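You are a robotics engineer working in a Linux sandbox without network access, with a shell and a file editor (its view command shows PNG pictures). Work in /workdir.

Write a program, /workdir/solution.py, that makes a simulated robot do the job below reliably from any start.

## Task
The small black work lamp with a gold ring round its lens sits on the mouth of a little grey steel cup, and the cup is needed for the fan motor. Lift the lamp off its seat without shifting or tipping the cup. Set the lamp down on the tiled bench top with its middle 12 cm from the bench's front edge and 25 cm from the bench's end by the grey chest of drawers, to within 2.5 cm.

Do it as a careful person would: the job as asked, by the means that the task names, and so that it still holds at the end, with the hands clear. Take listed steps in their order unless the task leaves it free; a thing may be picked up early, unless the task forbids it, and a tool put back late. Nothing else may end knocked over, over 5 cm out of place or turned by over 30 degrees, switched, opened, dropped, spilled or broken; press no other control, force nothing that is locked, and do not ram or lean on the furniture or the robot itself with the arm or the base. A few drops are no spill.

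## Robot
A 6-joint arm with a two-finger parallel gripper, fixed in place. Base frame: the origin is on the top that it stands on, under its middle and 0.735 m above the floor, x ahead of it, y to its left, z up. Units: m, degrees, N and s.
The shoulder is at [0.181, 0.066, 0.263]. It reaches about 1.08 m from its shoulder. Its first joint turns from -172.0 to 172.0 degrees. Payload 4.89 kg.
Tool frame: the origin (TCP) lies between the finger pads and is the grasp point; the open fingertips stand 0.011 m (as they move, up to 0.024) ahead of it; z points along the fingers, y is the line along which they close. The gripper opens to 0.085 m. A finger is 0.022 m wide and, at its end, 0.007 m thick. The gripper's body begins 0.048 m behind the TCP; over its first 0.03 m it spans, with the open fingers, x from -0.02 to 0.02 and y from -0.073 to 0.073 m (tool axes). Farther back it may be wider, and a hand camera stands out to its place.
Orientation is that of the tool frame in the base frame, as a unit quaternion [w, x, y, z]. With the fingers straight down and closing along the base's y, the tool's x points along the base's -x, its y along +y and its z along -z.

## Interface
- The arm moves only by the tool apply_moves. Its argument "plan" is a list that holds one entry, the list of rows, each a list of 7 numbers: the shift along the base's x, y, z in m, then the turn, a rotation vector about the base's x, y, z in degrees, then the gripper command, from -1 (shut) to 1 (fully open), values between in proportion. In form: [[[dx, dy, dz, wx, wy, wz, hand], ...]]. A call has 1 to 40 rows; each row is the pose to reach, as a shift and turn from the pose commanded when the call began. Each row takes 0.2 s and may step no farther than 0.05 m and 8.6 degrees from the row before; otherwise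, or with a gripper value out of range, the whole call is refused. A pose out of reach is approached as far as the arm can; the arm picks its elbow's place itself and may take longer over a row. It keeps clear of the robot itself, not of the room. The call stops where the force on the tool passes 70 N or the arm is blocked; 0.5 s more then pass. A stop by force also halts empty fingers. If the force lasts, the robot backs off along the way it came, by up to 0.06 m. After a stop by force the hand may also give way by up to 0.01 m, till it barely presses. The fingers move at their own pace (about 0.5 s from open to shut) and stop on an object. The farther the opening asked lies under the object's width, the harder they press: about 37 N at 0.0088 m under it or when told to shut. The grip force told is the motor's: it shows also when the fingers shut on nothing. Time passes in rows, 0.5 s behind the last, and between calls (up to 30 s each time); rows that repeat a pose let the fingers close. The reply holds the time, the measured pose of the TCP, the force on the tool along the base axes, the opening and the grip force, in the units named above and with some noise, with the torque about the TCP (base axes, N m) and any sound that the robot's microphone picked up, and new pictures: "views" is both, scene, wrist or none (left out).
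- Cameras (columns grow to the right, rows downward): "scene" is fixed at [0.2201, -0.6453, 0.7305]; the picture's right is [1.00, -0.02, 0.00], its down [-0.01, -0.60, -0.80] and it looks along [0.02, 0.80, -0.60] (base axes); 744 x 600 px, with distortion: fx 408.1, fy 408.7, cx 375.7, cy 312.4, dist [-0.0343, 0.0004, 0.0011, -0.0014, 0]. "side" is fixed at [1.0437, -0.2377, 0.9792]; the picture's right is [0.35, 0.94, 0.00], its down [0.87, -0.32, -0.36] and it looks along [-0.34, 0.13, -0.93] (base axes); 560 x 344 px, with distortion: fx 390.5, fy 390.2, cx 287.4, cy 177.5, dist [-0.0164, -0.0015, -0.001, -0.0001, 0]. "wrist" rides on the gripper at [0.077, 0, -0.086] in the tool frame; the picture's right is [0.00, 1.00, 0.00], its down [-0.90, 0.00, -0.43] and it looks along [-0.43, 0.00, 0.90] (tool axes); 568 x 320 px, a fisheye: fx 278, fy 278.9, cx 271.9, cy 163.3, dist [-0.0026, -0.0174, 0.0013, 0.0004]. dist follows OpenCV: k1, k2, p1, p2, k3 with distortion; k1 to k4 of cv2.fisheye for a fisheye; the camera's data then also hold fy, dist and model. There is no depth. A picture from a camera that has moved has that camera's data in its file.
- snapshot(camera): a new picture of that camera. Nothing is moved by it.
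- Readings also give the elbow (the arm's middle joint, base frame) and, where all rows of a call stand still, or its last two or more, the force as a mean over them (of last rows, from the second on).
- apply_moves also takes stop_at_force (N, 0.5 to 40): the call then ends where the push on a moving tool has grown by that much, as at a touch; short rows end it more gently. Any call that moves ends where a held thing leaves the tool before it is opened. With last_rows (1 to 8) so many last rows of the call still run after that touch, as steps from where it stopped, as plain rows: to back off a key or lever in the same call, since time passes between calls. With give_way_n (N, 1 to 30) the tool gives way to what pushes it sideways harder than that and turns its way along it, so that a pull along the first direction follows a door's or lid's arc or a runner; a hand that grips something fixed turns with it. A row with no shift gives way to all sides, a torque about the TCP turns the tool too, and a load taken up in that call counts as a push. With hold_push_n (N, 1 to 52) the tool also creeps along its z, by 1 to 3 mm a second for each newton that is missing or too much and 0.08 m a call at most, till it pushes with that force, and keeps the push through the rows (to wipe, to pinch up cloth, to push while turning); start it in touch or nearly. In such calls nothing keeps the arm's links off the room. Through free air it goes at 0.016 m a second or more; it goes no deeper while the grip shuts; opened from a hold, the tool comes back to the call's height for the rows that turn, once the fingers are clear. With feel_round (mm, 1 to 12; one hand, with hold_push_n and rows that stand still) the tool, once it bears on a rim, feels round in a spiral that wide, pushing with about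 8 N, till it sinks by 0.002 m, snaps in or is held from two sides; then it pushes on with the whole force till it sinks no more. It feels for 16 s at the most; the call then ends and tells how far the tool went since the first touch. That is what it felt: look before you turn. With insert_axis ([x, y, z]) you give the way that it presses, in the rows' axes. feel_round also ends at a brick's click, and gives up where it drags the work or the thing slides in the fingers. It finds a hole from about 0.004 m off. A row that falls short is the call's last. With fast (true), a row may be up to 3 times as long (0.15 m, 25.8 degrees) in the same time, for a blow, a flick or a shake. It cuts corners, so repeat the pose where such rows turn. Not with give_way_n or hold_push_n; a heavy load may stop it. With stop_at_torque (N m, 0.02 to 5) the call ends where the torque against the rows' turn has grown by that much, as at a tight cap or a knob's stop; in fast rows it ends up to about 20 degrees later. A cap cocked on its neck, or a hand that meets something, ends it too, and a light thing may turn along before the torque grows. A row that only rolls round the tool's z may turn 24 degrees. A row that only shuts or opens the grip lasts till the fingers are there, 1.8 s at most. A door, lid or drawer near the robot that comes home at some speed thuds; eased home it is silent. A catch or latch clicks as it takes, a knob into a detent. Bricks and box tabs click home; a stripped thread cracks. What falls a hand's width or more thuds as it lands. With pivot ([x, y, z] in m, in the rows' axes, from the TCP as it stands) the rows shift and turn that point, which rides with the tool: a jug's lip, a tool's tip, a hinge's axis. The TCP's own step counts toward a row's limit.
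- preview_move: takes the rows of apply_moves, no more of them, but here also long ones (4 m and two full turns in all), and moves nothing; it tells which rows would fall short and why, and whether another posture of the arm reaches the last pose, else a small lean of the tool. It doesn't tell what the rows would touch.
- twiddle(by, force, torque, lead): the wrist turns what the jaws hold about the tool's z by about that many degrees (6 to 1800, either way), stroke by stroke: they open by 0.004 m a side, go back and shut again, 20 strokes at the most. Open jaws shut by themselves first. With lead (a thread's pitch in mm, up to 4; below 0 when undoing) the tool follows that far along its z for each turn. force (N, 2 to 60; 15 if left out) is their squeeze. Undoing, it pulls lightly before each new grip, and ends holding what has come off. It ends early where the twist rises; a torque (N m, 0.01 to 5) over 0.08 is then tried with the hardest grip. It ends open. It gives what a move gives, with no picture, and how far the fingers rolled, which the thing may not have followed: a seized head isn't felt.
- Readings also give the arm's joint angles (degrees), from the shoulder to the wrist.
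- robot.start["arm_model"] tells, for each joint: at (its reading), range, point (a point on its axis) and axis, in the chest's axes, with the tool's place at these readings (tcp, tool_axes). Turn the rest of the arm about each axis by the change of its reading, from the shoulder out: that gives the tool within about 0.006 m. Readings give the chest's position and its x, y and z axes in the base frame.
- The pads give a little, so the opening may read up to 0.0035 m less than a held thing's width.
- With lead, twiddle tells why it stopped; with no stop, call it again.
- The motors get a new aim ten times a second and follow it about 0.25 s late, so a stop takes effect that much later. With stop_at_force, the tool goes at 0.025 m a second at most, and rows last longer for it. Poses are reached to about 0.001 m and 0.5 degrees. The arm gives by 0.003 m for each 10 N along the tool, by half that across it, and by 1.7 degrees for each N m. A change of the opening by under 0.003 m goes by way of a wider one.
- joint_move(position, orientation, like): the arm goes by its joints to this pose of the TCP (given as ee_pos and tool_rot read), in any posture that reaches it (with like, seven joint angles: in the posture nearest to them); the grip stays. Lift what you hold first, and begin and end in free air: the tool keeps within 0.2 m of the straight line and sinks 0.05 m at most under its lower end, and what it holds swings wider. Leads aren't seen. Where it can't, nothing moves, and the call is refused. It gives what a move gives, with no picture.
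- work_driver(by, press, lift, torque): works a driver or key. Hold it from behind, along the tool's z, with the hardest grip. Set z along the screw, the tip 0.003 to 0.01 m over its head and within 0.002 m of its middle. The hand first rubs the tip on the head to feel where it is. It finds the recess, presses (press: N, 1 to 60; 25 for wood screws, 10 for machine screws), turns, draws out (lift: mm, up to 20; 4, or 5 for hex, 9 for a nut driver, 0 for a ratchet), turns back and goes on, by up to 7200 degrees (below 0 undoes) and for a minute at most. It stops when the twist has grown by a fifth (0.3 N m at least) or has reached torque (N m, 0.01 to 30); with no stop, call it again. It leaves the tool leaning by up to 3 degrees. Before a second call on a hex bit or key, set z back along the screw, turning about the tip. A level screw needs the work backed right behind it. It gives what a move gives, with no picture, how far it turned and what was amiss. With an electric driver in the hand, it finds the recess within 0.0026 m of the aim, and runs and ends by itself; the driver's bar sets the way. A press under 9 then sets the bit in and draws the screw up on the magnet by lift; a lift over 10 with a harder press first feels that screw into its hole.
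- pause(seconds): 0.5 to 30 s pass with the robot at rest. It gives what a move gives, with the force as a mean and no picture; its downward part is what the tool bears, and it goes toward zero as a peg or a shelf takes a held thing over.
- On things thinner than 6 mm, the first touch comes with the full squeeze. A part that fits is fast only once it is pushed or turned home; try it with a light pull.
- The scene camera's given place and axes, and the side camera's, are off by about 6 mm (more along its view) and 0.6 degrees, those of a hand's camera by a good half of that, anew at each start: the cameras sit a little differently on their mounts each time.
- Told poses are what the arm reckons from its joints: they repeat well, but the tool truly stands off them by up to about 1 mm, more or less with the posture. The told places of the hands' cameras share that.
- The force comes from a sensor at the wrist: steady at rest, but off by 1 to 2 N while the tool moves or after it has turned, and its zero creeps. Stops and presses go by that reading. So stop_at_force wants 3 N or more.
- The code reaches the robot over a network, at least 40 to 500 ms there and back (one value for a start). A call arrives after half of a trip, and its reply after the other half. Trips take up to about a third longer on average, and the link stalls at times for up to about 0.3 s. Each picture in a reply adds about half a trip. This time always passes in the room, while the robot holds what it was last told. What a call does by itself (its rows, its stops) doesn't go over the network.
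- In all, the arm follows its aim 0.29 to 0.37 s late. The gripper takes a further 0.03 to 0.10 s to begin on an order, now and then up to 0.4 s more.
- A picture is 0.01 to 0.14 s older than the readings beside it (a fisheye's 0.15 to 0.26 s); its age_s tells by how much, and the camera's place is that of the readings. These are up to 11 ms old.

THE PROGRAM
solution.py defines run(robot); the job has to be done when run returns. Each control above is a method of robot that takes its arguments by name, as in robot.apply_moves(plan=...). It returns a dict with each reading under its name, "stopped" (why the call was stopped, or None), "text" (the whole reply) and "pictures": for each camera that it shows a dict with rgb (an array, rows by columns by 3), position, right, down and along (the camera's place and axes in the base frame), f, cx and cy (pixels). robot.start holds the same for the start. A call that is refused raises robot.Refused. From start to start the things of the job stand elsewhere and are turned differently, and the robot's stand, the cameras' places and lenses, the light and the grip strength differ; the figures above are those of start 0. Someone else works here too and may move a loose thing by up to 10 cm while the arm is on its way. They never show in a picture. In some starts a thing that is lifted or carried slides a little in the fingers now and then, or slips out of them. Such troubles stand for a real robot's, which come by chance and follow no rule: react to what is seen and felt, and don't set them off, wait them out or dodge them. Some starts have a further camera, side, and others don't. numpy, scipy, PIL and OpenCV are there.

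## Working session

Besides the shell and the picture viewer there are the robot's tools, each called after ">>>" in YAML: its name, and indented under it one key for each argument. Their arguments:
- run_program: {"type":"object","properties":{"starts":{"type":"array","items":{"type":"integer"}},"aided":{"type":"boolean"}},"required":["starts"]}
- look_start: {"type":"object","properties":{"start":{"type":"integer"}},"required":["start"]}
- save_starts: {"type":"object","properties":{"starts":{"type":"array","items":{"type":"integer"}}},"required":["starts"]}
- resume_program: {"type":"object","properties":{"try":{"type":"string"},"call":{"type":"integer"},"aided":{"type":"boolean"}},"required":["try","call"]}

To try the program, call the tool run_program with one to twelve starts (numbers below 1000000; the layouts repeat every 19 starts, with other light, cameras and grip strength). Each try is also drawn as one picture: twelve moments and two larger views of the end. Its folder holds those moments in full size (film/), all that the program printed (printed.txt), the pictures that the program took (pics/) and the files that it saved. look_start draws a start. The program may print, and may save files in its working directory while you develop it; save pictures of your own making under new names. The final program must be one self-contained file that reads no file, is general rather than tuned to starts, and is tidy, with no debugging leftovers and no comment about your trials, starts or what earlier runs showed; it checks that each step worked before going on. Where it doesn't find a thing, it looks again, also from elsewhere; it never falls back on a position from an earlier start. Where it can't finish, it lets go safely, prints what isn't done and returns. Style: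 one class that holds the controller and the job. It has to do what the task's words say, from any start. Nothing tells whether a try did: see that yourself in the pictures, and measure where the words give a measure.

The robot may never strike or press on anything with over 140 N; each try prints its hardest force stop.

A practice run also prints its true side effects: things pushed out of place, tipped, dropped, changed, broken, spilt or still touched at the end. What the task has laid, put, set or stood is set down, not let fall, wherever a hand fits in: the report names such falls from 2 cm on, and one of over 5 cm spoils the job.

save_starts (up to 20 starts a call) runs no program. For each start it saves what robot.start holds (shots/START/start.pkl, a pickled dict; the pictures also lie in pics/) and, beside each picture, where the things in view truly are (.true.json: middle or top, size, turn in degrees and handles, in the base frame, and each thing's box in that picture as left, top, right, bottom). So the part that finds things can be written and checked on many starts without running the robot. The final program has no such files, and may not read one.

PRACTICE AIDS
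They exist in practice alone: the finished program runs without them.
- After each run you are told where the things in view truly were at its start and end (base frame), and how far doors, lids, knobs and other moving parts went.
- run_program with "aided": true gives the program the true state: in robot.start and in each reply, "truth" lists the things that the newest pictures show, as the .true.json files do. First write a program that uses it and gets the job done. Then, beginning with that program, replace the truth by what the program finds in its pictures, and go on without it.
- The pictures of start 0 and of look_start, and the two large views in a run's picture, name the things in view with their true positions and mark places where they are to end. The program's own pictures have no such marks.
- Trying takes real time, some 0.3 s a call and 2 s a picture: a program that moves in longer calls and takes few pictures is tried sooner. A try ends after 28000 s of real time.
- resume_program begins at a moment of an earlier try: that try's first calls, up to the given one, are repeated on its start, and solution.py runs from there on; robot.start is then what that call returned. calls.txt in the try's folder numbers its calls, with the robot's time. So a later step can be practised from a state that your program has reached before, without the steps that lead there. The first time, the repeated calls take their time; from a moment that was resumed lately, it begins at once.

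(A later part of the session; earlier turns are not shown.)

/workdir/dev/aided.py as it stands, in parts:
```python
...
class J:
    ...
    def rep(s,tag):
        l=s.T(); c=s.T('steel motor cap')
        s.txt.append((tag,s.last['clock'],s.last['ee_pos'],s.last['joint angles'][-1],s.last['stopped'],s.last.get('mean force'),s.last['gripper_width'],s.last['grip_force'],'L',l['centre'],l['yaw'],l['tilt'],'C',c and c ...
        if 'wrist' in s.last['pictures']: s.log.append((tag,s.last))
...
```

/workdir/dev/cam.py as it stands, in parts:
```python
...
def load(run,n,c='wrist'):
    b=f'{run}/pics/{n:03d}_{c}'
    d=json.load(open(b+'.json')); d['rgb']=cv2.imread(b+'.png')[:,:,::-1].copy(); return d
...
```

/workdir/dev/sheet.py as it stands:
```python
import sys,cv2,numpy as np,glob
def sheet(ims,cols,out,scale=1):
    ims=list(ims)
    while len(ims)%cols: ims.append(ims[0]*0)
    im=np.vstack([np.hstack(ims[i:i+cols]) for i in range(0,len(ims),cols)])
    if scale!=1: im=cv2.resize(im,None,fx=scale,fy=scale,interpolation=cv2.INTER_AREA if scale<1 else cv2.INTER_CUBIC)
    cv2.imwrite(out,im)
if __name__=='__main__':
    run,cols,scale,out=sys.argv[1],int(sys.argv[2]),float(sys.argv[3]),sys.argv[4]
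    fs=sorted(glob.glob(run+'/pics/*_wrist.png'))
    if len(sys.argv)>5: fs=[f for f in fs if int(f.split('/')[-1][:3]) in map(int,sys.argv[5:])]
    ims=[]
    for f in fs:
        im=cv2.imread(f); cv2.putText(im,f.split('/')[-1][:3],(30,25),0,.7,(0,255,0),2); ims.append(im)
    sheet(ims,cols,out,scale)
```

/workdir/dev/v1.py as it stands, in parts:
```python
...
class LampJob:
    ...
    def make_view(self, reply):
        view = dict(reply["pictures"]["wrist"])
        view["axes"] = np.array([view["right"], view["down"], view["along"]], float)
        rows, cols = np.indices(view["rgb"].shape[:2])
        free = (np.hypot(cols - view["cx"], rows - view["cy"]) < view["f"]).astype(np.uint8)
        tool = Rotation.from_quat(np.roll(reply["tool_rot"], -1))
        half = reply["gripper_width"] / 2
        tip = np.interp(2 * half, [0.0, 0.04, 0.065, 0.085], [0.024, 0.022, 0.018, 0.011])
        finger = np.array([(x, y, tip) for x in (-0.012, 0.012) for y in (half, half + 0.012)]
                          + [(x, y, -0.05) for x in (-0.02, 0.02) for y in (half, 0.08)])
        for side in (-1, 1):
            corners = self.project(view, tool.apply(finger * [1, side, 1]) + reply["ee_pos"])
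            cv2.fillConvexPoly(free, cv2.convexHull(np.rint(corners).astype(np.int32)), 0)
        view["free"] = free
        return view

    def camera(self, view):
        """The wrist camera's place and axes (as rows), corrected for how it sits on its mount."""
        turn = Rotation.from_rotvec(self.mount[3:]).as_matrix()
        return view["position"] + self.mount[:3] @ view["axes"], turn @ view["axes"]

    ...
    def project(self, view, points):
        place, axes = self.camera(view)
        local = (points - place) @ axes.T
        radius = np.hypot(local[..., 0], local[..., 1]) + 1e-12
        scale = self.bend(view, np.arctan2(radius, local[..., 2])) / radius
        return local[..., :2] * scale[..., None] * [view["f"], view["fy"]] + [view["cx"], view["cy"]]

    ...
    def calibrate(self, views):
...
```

View /workdir/view/a.jpg

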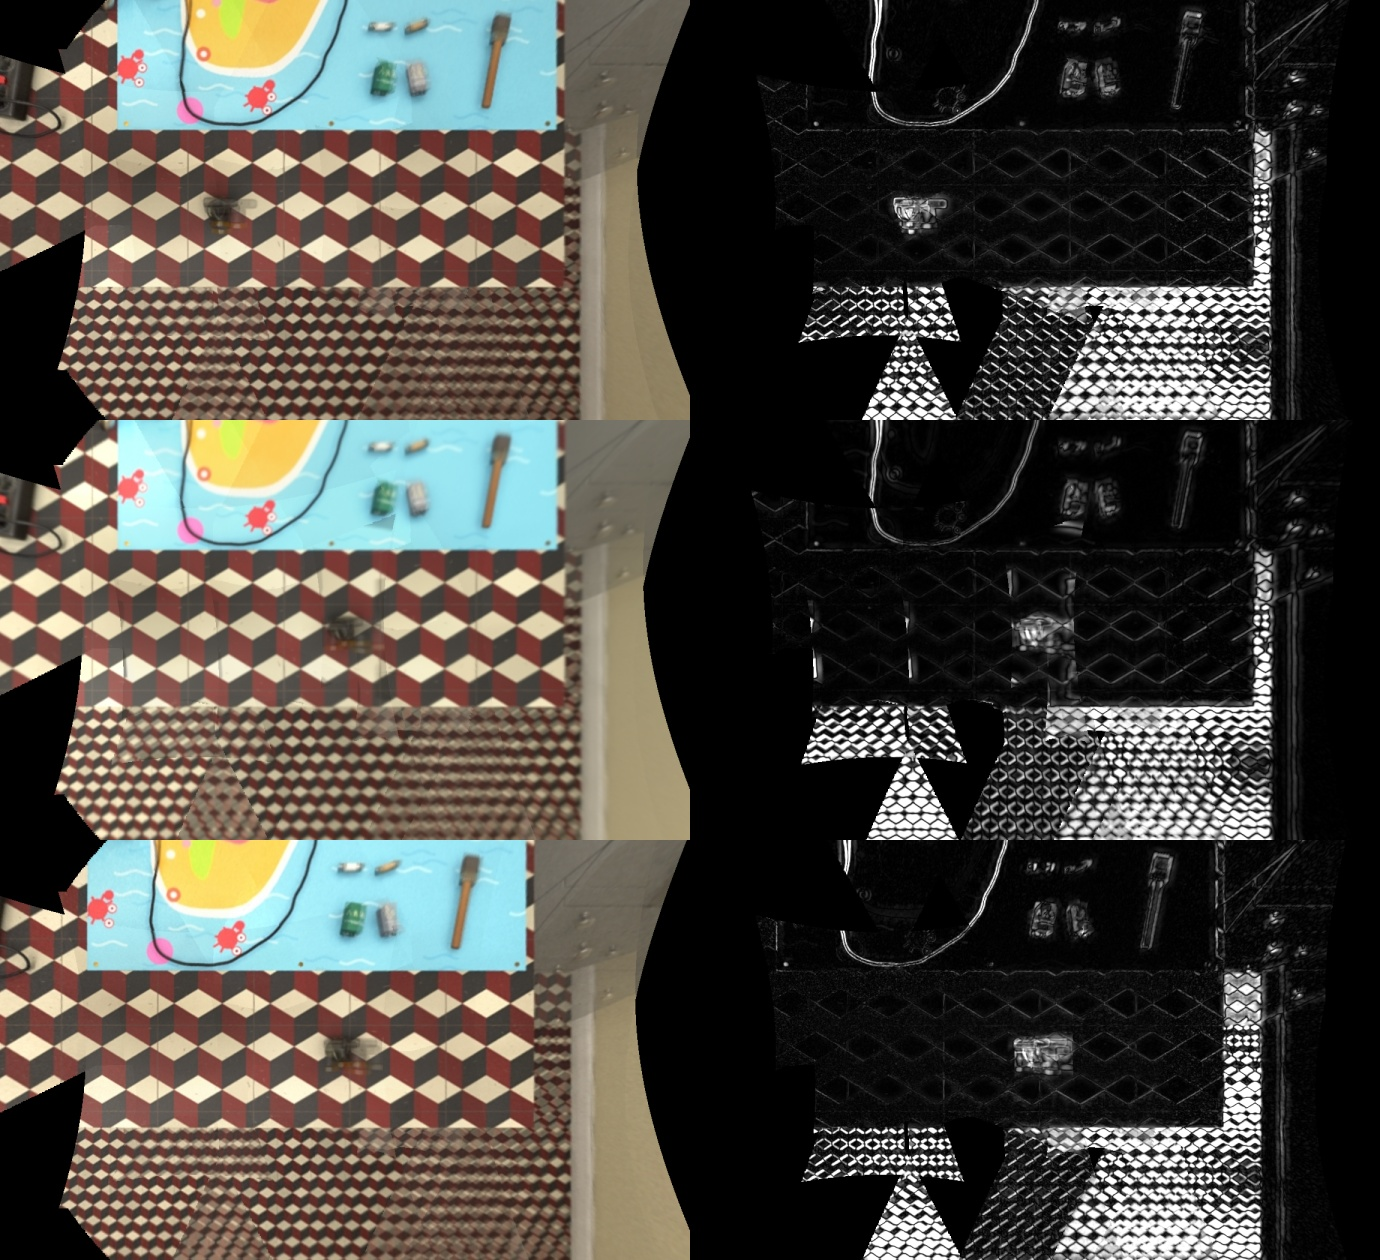

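```bash
cd /workdir/dev; cat > t2.py <<'EOF'
import pickle,glob,time,sys
from v1 import *
from sheet import sheet
np.set_printoptions(precision=2,suppress=True,linewidth=200)
ims=[]
for f in sorted(glob.glob('../runs/00[56]_*/log.pkl')):
    log=pickle.load(open(f,'rb')); j=LampJob()
    vs=[j.make_view(r) for tag,r in log if tag=='s']
    try: j.mount=pickle.load(open('mount_'+f.split('/')[2]+'.pkl','rb'))
    except Exception:
        j.calibrate(vs); pickle.dump(j.mount,open('mount_'+f.split('/')[2]+'.pkl','wb'))
    r=[r for tag,r in log if tag=='hover'][-1]; v=j.make_view(r); L=np.array(r['truth'][0]['centre'])
    a=np.radians(np.linspace(20,160,30)); P=L+np.c_[.015*np.cos(a),-.0165+0*a,.015*np.sin(a)-.0007]
    uv=np.rint(j.project(v,P)).astype(int); hsv=cv2.cvtColor(v['rgb'].astype(np.float32)/255,cv2.COLOR_RGB2HSV)
    g=hsv[uv[:,1],uv[:,0]]
    P=L+np.c_[np.linspace(-.021,.021,30),.014+0*a,.0143+0*a]; uv=np.rint(j.project(v,P)).astype(int); b=hsv[uv[:,1],uv[:,0]]
    c=hsv[:130,180:360].reshape(-1,3); cream=c[c[:,2]>np.percentile(c[:,2],80)]; red=c[c[:,1]>np.percentile(c[:,1],75)]; red[:,0]=(red[:,0]+180)%360-180
    print(f.split('/')[2][4:],'gold H',np.percentile(g[:,0],[10,50,90]).round(),'S',np.percentile(g[:,1],[25,50]),'V',np.percentile(g[:,2],[10,50]),'box',np.median(b,0)[1:],'cream',np.median(cream,0),'red',np.median(red,0))
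EOF
python3 t2.py
```

```text
start0 gold H [ 8. 24. 30.] S [0.1  0.17] V [0.25 0.26] box [0.04 0.26] cream [48.89  0.11  0.96] red [2.77 0.52 0.51]
start1 gold H [ 9. 33. 36.] S [0.51 0.67] V [0.46 0.6 ] box [0.09 0.36] cream [66.32  0.08  0.98] red [5.54 0.56 0.53]
start10 gold H [23. 34. 42.] S [0.42 0.88] V [0.31 0.61] box [0.16 0.35] cream [49.2  0.2  1. ] red [6.09 0.59 0.51]
start12 gold H [19. 27. 32.] S [0.15 0.39] V [0.31 0.35] box [0.12 0.3 ] cream [60.   0.1  1. ] red [5.52 0.56 0.52]
start14 gold H [26. 37. 49.] S [0.75 0.96] V [0.39 0.53] box [0.07 0.4 ] cream [55.86  0.11  0.96] red [4.8  0.54 0.53]
start16 gold H [34. 37. 44.] S [0.66 0.93] V [0.55 0.69] box [0.04 0.4 ] cream [51.18  0.12  0.99] red [3.58 0.51 0.54]
start18 gold H [ 5. 25. 34.] S [0.11 0.23] V [0.23 0.26] box [0.16 0.15] cream [49.09  0.15  0.9 ] red [3.48 0.54 0.47]
start2 gold H [26. 38. 46.] S [0.77 0.95] V [0.39 0.48] box [0.02 0.38] cream [60.    0.08  0.95] red [1.97 0.49 0.48]
start3 gold H [ 6. 36. 42.] S [0.41 0.56] V [0.45 0.61] box [0.06 0.45] cream [57.27  0.06  0.96] red [4.34 0.52 0.56]
start4 gold H [ 5. 19. 30.] S [0.18 0.25] V [0.23 0.26] box [0.32 0.14] cream [36.67  0.23  0.89] red [5.12 0.56 0.45]
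start5 gold H [26. 37. 51.] S [0.58 0.97] V [0.34 0.52] box [0.05 0.36] cream [51.43  0.14  0.95] red [3.87 0.52 0.47]
start9 gold H [18. 30. 32.] S [0.56 0.68] V [0.16 0.21] box [0.11 0.18] cream [57.5   0.11  0.87] red [3.58 0.53 0.4 ]
start11 gold H [27. 34. 46.] S [0.88 0.97] V [0.39 0.51] box [0.11 0.38] cream [42.5   0.2   0.94] red [4.74 0.56 0.48]
start13 gold H [28. 36. 47.] S [0.77 0.98] V [0.35 0.56] box [0.11 0.31] cream [45.96  0.2   0.95] red [5.   0.56 0.45]
start15 gold H [25. 35. 42.] S [0.95 0.98] V [0.35 0.52] box [0.12 0.32] cream [41.63  0.21  0.94] red [4.86 0.57 0.42]
start17 gold H [31. 39. 57.] S [0.79 0.93] V [0.37 0.54] box [0.07 0.4 ] cream [86.25  0.07  0.96] red [0.   0.46 0.47]
start19 gold H [28. 37. 53.] S [0.88 0.94] V [0.37 0.51] box [0.03 0.39] cream [52.94  0.12  0.97] red [1.97 0.5  0.49]
start20 gold H [27. 36. 48.] S [0.73 0.97] V [0.38 0.54] box [0.08 0.31] cream [51.18  0.16  0.91] red [4.76 0.55 0.44]
start29 gold H [24. 35. 41.] S [0.87 0.93] V [0.32 0.44] box [0.1 0.3] cream [41.74  0.2   0.89] red [4.23 0.56 0.43]
start31 gold H [24. 37. 52.] S [0.88 0.97] V [0.36 0.58] box [0.05 0.32] cream [58.12  0.13  0.97] red [4.11 0.53 0.44]
start37 gold H [25. 35. 37.] S [0.72 0.83] V [0.38 0.45] box [0.07 0.31] cream [180.     0.18   0.99] red [2.69 0.52 0.51]
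start6 gold H [25. 35. 44.] S [0.69 0.98] V [0.33 0.52] box [0.1  0.29] cream [45.41  0.16  0.89] red [4.84 0.56 0.44]
start7 gold H [24. 37. 48.] S [0.93 0.96] V [0.34 0.54] box [0.04 0.33] cream [60.    0.11  0.91] red [3.27 0.5  0.44]
start8 gold H [23. 35. 45.] S [0.86 0.96] V [0.37 0.53] box [0.14 0.35] cream [48.75  0.2   1.  ] red [5.58 0.57 0.49]
```

```bash
cd /workdir/dev; cat > job.py <<'EOF'
"""Lift the work lamp off its steel cup and set it down at a measured place on the bench.

Everything is measured with the wrist camera. A hand pose is (x, y, z, heading, lean): the TCP, the
compass direction in which the fingers lean, and their lean from straight down, with the camera on
the upper side. The pose of a thing is (middle, rotation). The bench top is the plane z = 0.
"""
import itertools

import cv2
import numpy as np
from scipy.optimize import least_squares
from scipy.spatial.transform import Rotation

# The task's measures.
FROM_FRONT = 0.12
FROM_END = 0.25
TOLERANCE = 0.025

# Shapes are convex parts stacked along y. The lamp's y runs from its lens to its back, x along its case.
CIRCLE = np.array([(np.cos(a), 0, np.sin(a)) for a in np.radians(range(0, 360, 10))])
BARREL, RING, LENS, CUP = (np.vstack([CIRCLE * radius + [0, y, 0] for y in ends]) for radius, *ends in (
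    (0.0135, -0.013, 0.0075), (0.015, -0.020, -0.013), (0.012, -0.0205, -0.020), (0.0195, -0.011, 0.011)))
CASE_MIDDLE = np.array([0, 0.014, 0])
CASE = np.array([CASE_MIDDLE + corner * ([0.020, 0.0035, 0.012] + 0.003 * bulge / np.linalg.norm(bulge))
                 for corner in np.array(list(itertools.product((-1, 1), repeat=3)))
                 for bulge in np.array(list(itertools.product((0, 1), repeat=3)))[1:]])
LAMP = (CASE, BARREL, RING, LENS)
LAMP_LENGTH = 0.041
LAMP_WIDTH = 0.046
CUP_HEIGHT = 0.022
# How the lamp can rest: its turns about its own y and x, and the height of its middle.
RESTS = ((0, 0, CUP_HEIGHT + 0.015), (0, 0, 0.015), (0, -90, CUP_HEIGHT + 0.0205), (0, -90, 0.0205),
         (0, 90, 0.0205), (90, 15, 0.020))

# The hand.
FULL_OPENING = 0.085
FINGERTIP = 0.022
FINGER_HALF_WIDTH = 0.011
FINGER_GAP = 0.012
TIP_CLEARANCE = 0.004
CARRY_CLEARANCE = 0.015
CUP_CLEARANCE = 0.065
HOVER = 0.045
MOST_SLIDE = 0.007
TOUCH_FORCE = 4.0
UP = np.array([0, 0, 1.0, 0, 0])
TURNING_PLACE = (0.72, 0.0, 0.20)

# Hand poses from which the camera overlooks the bench within the arm's reach.
SURVEY = ((0.66, 0.0, 0.20, 180, 0), (0.72, 0.0, 0.20, 90, 18), (0.72, -0.02, 0.20, 3, 36),
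          (0.88, -0.04, 0.17, 3, 36), (1.04, 0.03, 0.27, 5, 45), (1.07, -0.08, 0.21, 0, 45))
SECOND_SURVEY = ((1.07, 0.05, 0.15, 8, 42), (0.96, -0.07, 0.14, 20, 52), (0.90, 0.06, 0.15, 30, 25),
                 (0.78, -0.05, 0.14, 10, 52), (0.70, 0.05, 0.15, 40, 20), (0.56, 0.0, 0.18, 10, 25))

# The grid on which pictures are laid flat onto the bench top: rows along y, columns along x.
MAP_CORNER = np.array([0.40, -0.30])
MAP_SHAPE = (550, 1100)
MAP_STEP = 0.001

GOOD_LIKENESS = 0.5
MOST_ATTEMPTS = 8


class LampJob:
    """The controller and the job. A step that cannot be done raises RuntimeError."""

    def __init__(self, robot):
        self.robot = robot
        self.state = robot.start
        self.aim = self.hand_pose()
        self.opening = FULL_OPENING
        self.mount = np.zeros(6)
        self.views = []
        self.goal = None
        self.lean = None
        self.cup = None
        self.seat = None
        self.held = None
        self.held_width = None

    # ---------------------------------------------------------------- the job

    def run(self):
        try:
            self.measure_bench()
            self.move_lamp()
            self.check_cup()
        except (RuntimeError, self.robot.Refused) as trouble:
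            print(f"Not done: {trouble}.")
        try:
            self.withdraw()
        except (RuntimeError, self.robot.Refused) as trouble:
            print(f"The hand is not clear: {trouble}.")

    def measure_bench(self):
        """Find the goal from the bench's edges, and the least lean of the hand that reaches it."""
        for poses in (SURVEY, SECOND_SURVEY):
            for pose in poses:
                self.look_from(pose)
            if self.calibrate(self.views):
                self.goal = self.find_goal(self.views)
            if self.goal is not None:
                break
        else:
            raise RuntimeError("the bench's edges were not found, so the lamp is still on the cup")
        for self.lean in (36, 42, 48):
            if self.can_reach([np.array([*self.goal, 0.025, 3, self.lean])]):
                return
        raise RuntimeError("the lamp's place is out of reach, so it is still on the cup")

    def move_lamp(self):
        """Take the lamp from wherever it is seen to the goal, till it is seen to stand there."""
        lamp = self.find_lamp()
        self.cup = self.find_cup(lamp)
        for _ in range(MOST_ATTEMPTS):
            seated = self.support_height(lamp[0]) > 0 and self.seat is None
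            if self.pick_up(lamp):
                self.carry()
            self.let_go()
            lamp = self.find_lamp()
            if seated and self.seat is None and self.underside(lamp) > CUP_HEIGHT / 2:
                self.cup = self.find_cup(lamp)
            miss = np.linalg.norm(lamp[0][:2] - self.goal)
            if miss < 0.7 * TOLERANCE and self.underside(lamp) < CUP_HEIGHT / 3:
                print(f"The lamp stands on the bench, {1000 * miss:.0f} mm from its place.")
                return
        raise RuntimeError("the lamp could not be brought to its place")

    # ---------------------------------------------------------------- moving

    def hand_pose(self):
        """The measured hand pose, its heading unwound so that it tells the wrist's turn."""
        across = self.tool_rotation().apply([0, 1, 0])
        heading = np.degrees(np.arctan2(across[0], -across[1]))
        joints = self.state["joint angles"]
        heading += 360 * round((joints[0] + 180 - joints[-1] - heading) / 360)
        lean = np.degrees(np.arcsin(self.tool_rotation().apply([1, 0, 0])[2]))
        return np.array([*self.state["ee_pos"], heading, lean])

    def tool_rotation(self):
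        return Rotation.from_quat(np.roll(self.state["tool_rot"], -1))

    # ---------------------------------------------------------------- the camera

    def make_view(self):
        """The newest wrist picture, with its colour classes, its gradients and the part clear of the hand."""
        view = dict(self.state["pictures"]["wrist"])
        view["axes"] = np.array([view["right"], view["down"], view["along"]], float)
        rgb = cv2.GaussianBlur(np.asarray(view["rgb"], np.float32), (0, 0), 0.7)
        view["shade"] = np.log(rgb + 20)
        view["slopes"] = [cv2.Sobel(view["shade"], -1, dx, 1 - dx, scale=1 / 8) for dx in (1, 0)]

        hue, saturation, value = cv2.split(cv2.cvtColor(rgb / 255, cv2.COLOR_RGB2HSV))
        gold = (hue > 18) & (hue < 62) & (saturation > 0.62) & (value > 0.18)
        bridged = cv2.morphologyEx(gold.astype(np.uint8), cv2.MORPH_CLOSE, np.ones((19, 19), np.uint8))
        view["gold"] = gold | ((bridged > 0) & (value > 0.8))
        view["black"] = (value < 0.65) & (saturation * value < 0.04 + 0.25 * value)

        rows, cols = np.indices(value.shape)
        view["free"] = (np.hypot(cols - view["cx"], rows - view["cy"]) < view["f"]).astype(np.uint8)
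        half = self.state["gripper_width"] / 2
        tip = np.interp(2 * half, [0.04, 0.065, FULL_OPENING], [FINGERTIP, 0.018, 0.011])
        finger = np.array([(x, y, tip) for x in (-0.012, 0.012) for y in (half, half + 0.012)]
                          + [(x, y, -0.05) for x in (-0.02, 0.02) for y in (half, 0.08)])
        for side in (-1, 1):
            self.hide(view, self.tool_rotation().apply(finger * [1, side, 1]) + self.state["ee_pos"])
        view["free"][-12:] = 0
        return view

    def hide(self, view, points):
        """Leave out of a view what lies behind the convex body with these corners."""
        cv2.fillConvexPoly(view["free"], cv2.convexHull(np.rint(self.project(view, points)).astype(np.int32)), 0)

    def camera(self, view):
        """The camera's place and axes (as rows), corrected for how it sits on its mount."""
        turn = cv2.Rodrigues(self.mount[3:])[0]
        return view["position"] + self.mount[:3] @ view["axes"], turn @ view["axes"]

    @staticmethod
    def bend(view, angle):
        """The fisheye's law: a ray's distance from the picture's middle, in focal lengths."""
        return angle * np.polyval([*view["dist"][::-1], 1.0], angle ** 2)

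    def project(self, view, points):
        place, axes = self.camera(view)
        local = (points - place) @ axes.T
        radius = np.hypot(local[..., 0], local[..., 1]) + 1e-12
        scale = self.bend(view, np.arctan2(radius, local[..., 2])) / radius
        return local[..., :2] * scale[..., None] * [view["f"], view["fy"]] + [view["cx"], view["cy"]]

    def locate(self, view, pixels, height):
        """Where the rays through these pixels come down to the given height."""
        place, axes = self.camera(view)
        flat = (np.asarray(pixels) - [view["cx"], view["cy"]]) / [view["f"], view["fy"]]
        radius = np.linalg.norm(flat, axis=-1, keepdims=True) + 1e-12
        angles = np.linspace(0, 1.5, 300)
        angle = np.interp(radius, self.bend(view, angles), angles)
        rays = np.concatenate([flat / radius * np.sin(angle), np.cos(angle)], -1) @ axes
        return place + rays * (height - place[2]) / np.minimum(rays[..., 2:], -1e-6)

    # ---------------------------------------------------------------- seeing the bench

    def bench_map(self, view):
        """A view laid flat onto the bench top, and which cells of it were seen."""
        rows, cols = np.indices(MAP_SHAPE)
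        points = np.dstack([cols * MAP_STEP + MAP_CORNER[0], rows * MAP_STEP + MAP_CORNER[1], 0 * rows])
        pixels = self.project(view, points).astype(np.float32)
        free = cv2.erode(view["free"], np.ones((21, 21), np.uint8))
        return (cv2.remap(view["shade"], pixels, None, cv2.INTER_LINEAR, borderMode=cv2.BORDER_REPLICATE),
                cv2.remap(free, pixels, None, cv2.INTER_NEAREST) > 0)

    @staticmethod
    def match_tiles(first, second, reach):
        """Tile corners straight ahead of the robot, each with its place in both of two bench maps."""
        (image, seen), (other, other_seen) = first, second
        half, wide = 14, 14 + reach
        both = cv2.erode((seen & other_seen).astype(np.uint8), np.ones((2 * wide + 1,) * 2, np.uint8), borderValue=0)
        both[np.abs(np.arange(MAP_SHAPE[0]) * MAP_STEP + MAP_CORNER[1]) > 0.11] = 0
        corners = cv2.goodFeaturesToTrack(image[..., 1], 40, 0.1, 20, mask=both, blockSize=9)
        pairs = []
        for col, row in [] if corners is None else corners.reshape(-1, 2).astype(int):
            score = cv2.matchTemplate(other[row - wide:row + wide + 1, col - wide:col + wide + 1],
                                      image[row - half:row + half + 1, col - half:col + half + 1],
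                                      cv2.TM_CCOEFF_NORMED)
            _, best, _, (u, v) = cv2.minMaxLoc(score)
            if best > 0.9 and 0 < u < 2 * reach and 0 < v < 2 * reach:
                before, after = score[[v, v - 1], [u - 1, u]], score[[v, v + 1], [u + 1, u]]
                shift = np.array([u, v]) - reach + (after - before) / (2 * (2 * best - before - after) + 1e-9)
                pairs.append([(col, row), (col, row) + shift])
        return np.pad(np.reshape(pairs, (-1, 2, 2)) * MAP_STEP + MAP_CORNER, ((0, 0), (0, 0), (0, 1)))

    def calibrate(self, views):
        """Find how the camera sits on its mount, by making all views agree on the tiles. Tell if they do."""
        def misfit(mount, matches):
            self.mount = mount
            gaps = np.vstack([self.locate(*one, 0.0) - self.locate(*other, 0.0) for one, other in matches])
            return np.concatenate([gaps[:, :2].ravel() / 0.001, mount / np.repeat([0.005, 0.007], 3)])

        for reach in (24, 4):
            maps = [self.bench_map(view) for view in views]
            matches = []
            for pair in itertools.combinations(range(len(views)), 2):
                points = self.match_tiles(maps[pair[0]], maps[pair[1]], reach)
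                matches.append([(views[k], self.project(views[k], points[:, n])) for n, k in enumerate(pair)])
            for loss in ("soft_l1", "cauchy"):
                fit = least_squares(misfit, self.mount, loss=loss, x_scale=0.005, args=(matches,))
                self.mount = fit.x
        return len(fit.fun) > 100 and np.median(np.abs(fit.fun)) < 0.8

    def find_goal(self, views):
        """The lamp's place. The flat views agree on the bench top and differ beyond its edges."""
        total, count = np.zeros(MAP_SHAPE), np.zeros(MAP_SHAPE)
        for (one, seen), (other, other_seen) in itertools.combinations(map(self.bench_map, views), 2):
            both = (seen & other_seen).astype(np.float32)
            gap = (one - other)[..., 1] * both
            lighting = cv2.blur(gap, (41, 41)) / (cv2.blur(both, (41, 41)) + 1e-6)
            total += np.minimum(np.abs(gap - lighting), 0.6) * both
            count += both
        rows, cols = np.nonzero(count)
        points = np.column_stack([cols, rows]) * MAP_STEP + MAP_CORNER
        unlike = total[rows, cols] / count[rows, cols]

        directions = [np.array([np.sin(a), -np.cos(a)]) for a in np.radians(np.arange(-8, 8.1, 0.25))]
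        forward = max(directions, key=lambda direction: self.find_edge(points @ direction, unlike)[0])
        front_rise, front = self.find_edge(points @ forward, unlike)
        along = np.array([-forward[1], forward[0]])
        strip = np.abs(front - points @ forward - FROM_FRONT) < FROM_FRONT - 0.01
        end_rise, end = self.find_edge(points[strip] @ along, unlike[strip])
        if min(front_rise, end_rise) < 0.13:
            return None
        return (front - FROM_FRONT) * forward + (end - FROM_END) * along

    @staticmethod
    def find_edge(distances, unlike):
        """The steepest rise of the views' disagreement with distance, and where it lies."""
        band, cells = 10, np.rint((distances - distances.min()) / MAP_STEP).astype(int)
        total, count = (np.convolve(np.bincount(cells, weights), np.ones(band), "valid") for weights in (unlike, None))
        mean = total / np.maximum(count, 1)
        rise = (mean[band:] - mean[:-band]) * (np.minimum(count[band:], count[:-band]) > 100 * band)
        return rise.max(), distances.min() + (rise.argmax() + band - 0.5) * MAP_STEP

    # ---------------------------------------------------------------- seeing the lamp and the cup

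    def silhouettes(self, view, shape, pose):
        """For each part of a shape, farthest first: the part and its outline's corners in space and in pixels."""
        middle, rotation = pose
        eye = rotation.apply(self.camera(view)[0] - middle, inverse=True)[1]
        for part in sorted(shape, key=lambda part: -max(part[:, 1].min() - eye, eye - part[:, 1].max())):
            points = rotation.apply(part) + middle
            pixels = self.project(view, points).astype(np.float32)
            hull = cv2.convexHull(pixels, returnPoints=False).ravel()
            yield part, points[hull], pixels[hull]

    def outline(self, view, shape, pose):
        """Points along a shape's visible edges, with the edges' normals in the picture."""
        free, points, normals = view["free"].copy(), [], []
        for _, corners, pixels in reversed(list(self.silhouettes(view, shape, pose))):
            sides = np.roll(pixels, -1, 0) - pixels
            lengths = np.linalg.norm(sides, axis=1) + 1e-6
            marks = np.interp(np.arange(0, lengths.sum() - 1, 2.0), np.r_[0, lengths.cumsum()], range(len(sides) + 1))
            side, part = marks.astype(int), marks[:, None] % 1
            spots = corners[side] * (1 - part) + np.roll(corners, -1, 0)[side] * part
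            cols, rows = np.rint(pixels[side] + sides[side] * part).astype(int).T
            shown = (cols > 2) & (rows > 2) & (cols < free.shape[1] - 3) & (rows < free.shape[0] - 3)
            shown[shown] = free[rows[shown], cols[shown]] > 0
            points.append(spots[shown])
            normals.append((sides[:, ::-1] * [1, -1] / lengths[:, None])[side[shown]])
            cv2.fillConvexPoly(free, np.rint(pixels).astype(np.int32), 0)
        return np.vstack(points), np.vstack(normals)

    @staticmethod
    def edge_strength(view, pixels, normals, offsets):
        """How sharply the picture changes across an outline, at offsets along its normals."""
        normals = normals[:, None]
        spots = (pixels[:, None] + offsets[:, None] * normals).astype(np.float32)
        by_col, by_row = (cv2.remap(slope, spots, None, cv2.INTER_LINEAR) for slope in view["slopes"])
        across = np.linalg.norm(by_col * normals[..., :1] + by_row * normals[..., 1:], axis=-1)
        along = np.linalg.norm(by_col * normals[..., 1:] - by_row * normals[..., :1], axis=-1)
        return np.maximum(across - along, 0)

    def fit(self, views, shape, pose, shift=(0.01, 0.01, 0.01), turn=(3, 3, 15)):
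        """Draw a shape's outline onto the views' edges. Shift and turn say how unsure the given pose is."""
        freedom, change = np.concatenate([shift, np.radians(turn)]), np.zeros(6)
        middle, rotation = pose
        for blur in (4, 3, 3, 2, 2, 1.5, 1.5, 1.2, 1.2, 1.2):
            offsets = np.linspace(-3 * blur, 3 * blur, 37)
            equations, targets = [np.diag(1 / freedom)], [-change / freedom]
            for view in views:
                points, normals = self.outline(view, shape, (middle, rotation))
                if len(points) < 10:
                    continue
                pixels = self.project(view, points)
                pull = self.edge_strength(view, pixels, normals, offsets) ** 2 * np.exp(-0.5 * (offsets / blur) ** 2)
                trust = 0.4 * np.sqrt(pull.max(1) / (pull.max(1) + 0.05 ** 2))
                nudges = [*np.eye(3), *(np.cross(axis, points - middle) for axis in np.eye(3))]
                rates = [((self.project(view, points + 1e-5 * nudge) - pixels) * normals).sum(1) for nudge in nudges]
                equations.append(np.transpose(rates) / 1e-5 * trust[:, None])
                targets.append(pull @ offsets / (pull.sum(1) + 1e-9) * trust)
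            change += np.linalg.lstsq(np.vstack(equations), np.concatenate(targets), rcond=None)[0]
            middle, rotation = pose[0] + change[:3], Rotation.from_rotvec(change[3:]) * pose[1]
        return middle, rotation

    def edge_share(self, view, shape, pose):
        """How much of a shape's outline lies on edges of the picture, from 0 to 1."""
        points, normals = self.outline(view, shape, pose)
        if len(points) < 10:
            return 0.0
        strength = self.edge_strength(view, self.project(view, points), normals, np.array([-0.7, 0, 0.7]))
        return np.minimum(strength.max(1) / 0.08, 1).mean()

    def paint(self, view, lamp):
        """The part of a view round the lamp, and where in it the lamp would show gold and black."""
        parts = list(self.silhouettes(view, LAMP, lamp))
        pixels, size = np.vstack([part[2] for part in parts]), np.array(view["free"].shape[::-1])
        low = np.clip(pixels.min(0) - 8, 0, size - 1).astype(int)
        high = np.clip(pixels.max(0) + 8, low + 1, size).astype(int)
        window = np.s_[low[1]:high[1], low[0]:high[0]]
        canvas = np.zeros(high[::-1] - low[::-1], np.uint8)
        for part, _, corners in parts:
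            colour = 1 if part is RING else 0 if part is LENS else 2
            cv2.fillConvexPoly(canvas, np.rint(corners - low).astype(np.int32), colour)
        canvas *= view["free"][window]
        return window, canvas == 1, canvas == 2

    def colour_share(self, view, lamp):
        """How well a view's gold and black suit this pose of the lamp, from 0 to 1."""
        window, ring, body = self.paint(view, lamp)
        gold = view["gold"][window] & (view["free"][window] > 0)
        if ring.sum() < 15 or body.sum() < 60:
            return 0.0
        return 2 * (gold & ring).sum() / (gold.sum() + ring.sum()) * view["black"][window][body].mean()

    def likeness(self, view, lamp):
        return self.colour_share(view, lamp) * self.edge_share(view, LAMP, lamp)

    def poses_for_ring(self, view, pixel, rest):
        """The lamp in one way of resting, turned every way, with its ring showing at this pixel."""
        *turns, height = rest
        spot = self.locate(view, pixel, height)
        for yaw in range(0, 360, 12):
            rotation = Rotation.from_euler("yxz", [*turns, yaw], degrees=True)
            middle = spot - rotation.apply(RING.mean(0)) * [1, 1, 0]
            (rows, cols), ring, _ = self.paint(view, (middle, rotation))
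            if ring.any():
                shown = np.argwhere(ring).mean(0)[::-1] + [cols.start, rows.start]
                yield middle + spot - self.locate(view, shown, height), rotation

    def spot_lamp(self, view):
        """The lamp's pose from one view, found by its gold ring, or None."""
        _, _, stats, centres = cv2.connectedComponentsWithStats(view["gold"] * view["free"])
        found = []
        for area, pixel in zip(stats[1:, cv2.CC_STAT_AREA], centres[1:]):
            distance = np.linalg.norm(self.locate(view, pixel, CUP_HEIGHT) - view["position"])
            if distance > 0.55 or not 0.007 < np.sqrt(area) * distance / view["f"] < 0.03:
                continue
            for rest in RESTS:
                guesses = [(self.colour_share(view, pose), pose) for pose in self.poses_for_ring(view, pixel, rest)]
                guesses.sort(key=lambda guess: -guess[0])
                found += [self.fit([view], LAMP, pose, shift=(0.01, 0.01, 0.002))
                          for share, pose in guesses[:2] if share > 0.35]
        best = max(found, key=lambda pose: self.likeness(view, pose), default=None)
        return best if best is not None and self.likeness(view, best) > GOOD_LIKENESS else None

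    @staticmethod
    def underside(lamp):
        return lamp[0][2] + lamp[1].apply(np.vstack(LAMP))[:, 2].min()
EOF
cat > off.py <<'EOF'
import pickle,glob,time,sys,types
import job
from job import *
from sheet import sheet
np.set_printoptions(precision=1,suppress=True,linewidth=220)
def mk(r):
    return LampJob(types.SimpleNamespace(start=r,Refused=KeyError))
def view(j,r):
    j.state=r; return j.make_view()
def eul(p): return p[1].as_euler('yxz',degrees=True)
def draw(j,v,items,c=None,half=70,S=4):
    c=np.rint(j.project(v,items[0][1][0] if c is None else c)).astype(int)
    im=np.pad(v['rgb'][:,:,::-1],((200,200),(200,200),(0,0)))[c[1]+200-half:c[1]+200+half,c[0]+200-half:c[0]+200+half]
    if im.shape[:2]!=(2*half,2*half): return np.zeros((2*half*S,2*half*S,3),np.uint8)
    im=cv2.resize((255*(im/255.)**.7).astype(np.uint8),None,fx=S,fy=S,interpolation=cv2.INTER_CUBIC)
    for sh,p in items:
        for q in j.project(v,j.outline(v,sh,p)[0]):
            cv2.circle(im,tuple(np.rint((q-c+half+.5)*S-.5).astype(int)),1,(0,255,0),-1)
    return im
EOF
cat > t3.py <<'EOF'
from off import *
job.GOOD_LIKENESS=0.1
ims=[]
for f in sorted(glob.glob('../runs/006_*/log.pkl')):
    log=pickle.load(open(f,'rb')); j=mk(log[0][1]); t=time.time()
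    vs=[view(j,r) for tag,r in log if tag=='s']
    ok=j.calibrate(vs); g=j.find_goal(vs); L=np.array(log[0][1]['truth'][0]['centre'])
    print(f.split('/')[2],ok,'goal',g*1000,round(time.time()-t,1),end=' ')
    hv=[view(j,r) for tag,r in log if tag=='hover']
    for v in vs+hv:
        p=j.spot_lamp(v)
        print('-' if p is None else f'{j.likeness(v,p):.2f}/{np.linalg.norm(p[0]-L)*1000:.0f}/{eul(p)[2]:.0f}',end=' ')
    p=j.fit(hv,LAMP,p); print('\n    two',(p[0]-L)*1000,eul(p),end=' ')
    ims+=[draw(j,v,[(LAMP,p)]) for v in hv]
    for tag,r in log:
        if tag in('down','close'):
            v=view(j,r); q=j.fit([v],LAMP,p); print(tag,(q[0]-r['ee_pos'])*1000,eul(q),f'{j.likeness(v,q):.2f}',end=' ')
    print(round(j.hand_pose()[3],1),round(time.time()-t,1))
    ims.append(draw(j,v,[(LAMP,q)]))
sheet(ims[:6],3,'../view/a.jpg')
EOF
python3 t3.py
```

```text
006_start11 True goal [1088.5   -8.5] 1.9 0.71/1/-0 0.80/1/-0 0.78/22/-0 - - - 0.78/19/-1 0.82/1/0 
    two [-0.2  0.1 -0.3] [1.  2.2 0.2] down [  4.8  -0.  -11.9] [1.2 2.1 0.4] 0.80 close [ 5.2 -0.2 -8.2] [1.8 0.5 0.1] 0.75 0.3 3.2
006_start13 True goal [1088.9   -8.7] 1.8 - 0.41/7/-5 0.48/6/-3 0.75/23/0 0.70/2/3 - 0.76/2/-1 0.78/1/-1 
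    two [ 0.5  1.  -0.7] [-0.   3.6 -0.5] down [  5.4   1.1 -13.6] [ 0.2  5.1 -0. ] 0.79 close [ 5.7  1.2 -9.8] [-0.3  5.4 -0.6] 0.80 0.5 3.6
006_start15 True goal [1039.5   -9.5] 1.9 - 0.58/28/1 0.69/27/1 0.77/22/-0 0.76/2/3 - 0.75/19/-0 0.82/2/1 
    two [-0.2 -1.   0.7] [2.4 0.4 0.3] down [  5.2  -1.3 -11.6] [2.3 1.1 0.7] 0.82 close [ 5.3 -1.2 -8.1] [ 1.6 -0.6  0.4] 0.73 0.5 3.9
006_start17 True goal [1089.    -9.8] 1.8 0.50/25/-4 0.71/23/2 0.75/23/-0 0.63/2/3 - - 0.74/1/-1 0.81/1/-1 
    two [-0.6  0.4 -0.3] [ 2.5  0.2 -0.8] down [  4.9  -0.2 -13.4] [3.7 1.9 0.3] 0.81 close [ 5.2 -0.1 -9.2] [ 0.7  1.7 -0.9] 0.79 0.5 4.2
006_start19 True goal [1089.5   -8.5] 1.8 0.75/25/1 0.81/1/-1 0.80/22/-0 - - - 0.77/19/-1 0.81/1/1 
    two [-0.4  0.2 -0. ] [1.1 1.4 0.4] down [  5.2  -0.6 -12.4] [1.1 1.2 0.1] 0.83 close [ 5.6 -0.1 -8.9] [ 0.4 -0.8  0.4] 0.77 0.3 4.2
006_start20 True goal [1092.    -9.8] 1.8 - 0.53/29/-1 0.57/19/-4 0.79/22/1 0.79/2/1 - 0.84/1/-0 0.86/2/-0 
    two [0.8 0.4 0.8] [2.9 0.6 0.2] down [  6.7  -0.2 -11.8] [ 2.8  0.4 -0.5] 0.84 close [ 7.  -0.5 -8.3] [ 0.7 -1.1 -0.4] 0.76 0.6 4.4
006_start29 True goal [990.  -10.2] 1.8 0.40/10/-6 0.70/24/2 0.68/19/0 0.72/23/0 - - 0.77/3/1 0.80/2/0 
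    two [-0.8 -1.6  0.5] [3.3 1.7 0.3] down [  4.7  -1.2 -10.6] [2.4 2.3 0.8] 0.80 close [ 4.6 -0.4 -8.9] [2.3 0.2 1. ] 0.77 0.4 3.6
006_start31 True goal [1090.    -9.8] 2.0 - 0.59/31/0 - 0.76/24/2 0.80/1/-1 0.79/3/-3 0.80/1/-0 0.85/2/0 
    two [ 0.6 -0.4  0.7] [1.9 0.7 0.2] down [ 5.7  0.1 -9.2] [1.7 1.6 0.6] 0.84 close [ 5.8 -0.5 -7.2] [ 1.1 -1.1 -0. ] 0.75 0.7 4.6Traceback (most recent call last):
  File "/workdir/dev/t3.py", line 8, in <module>
    print(f.split('/')[2],ok,'goal',g*1000,round(time.time()-t,1),end=' ')
                                    ~^~~~~
TypeError: unsupported operand type(s) for *: 'NoneType' and 'int'
```

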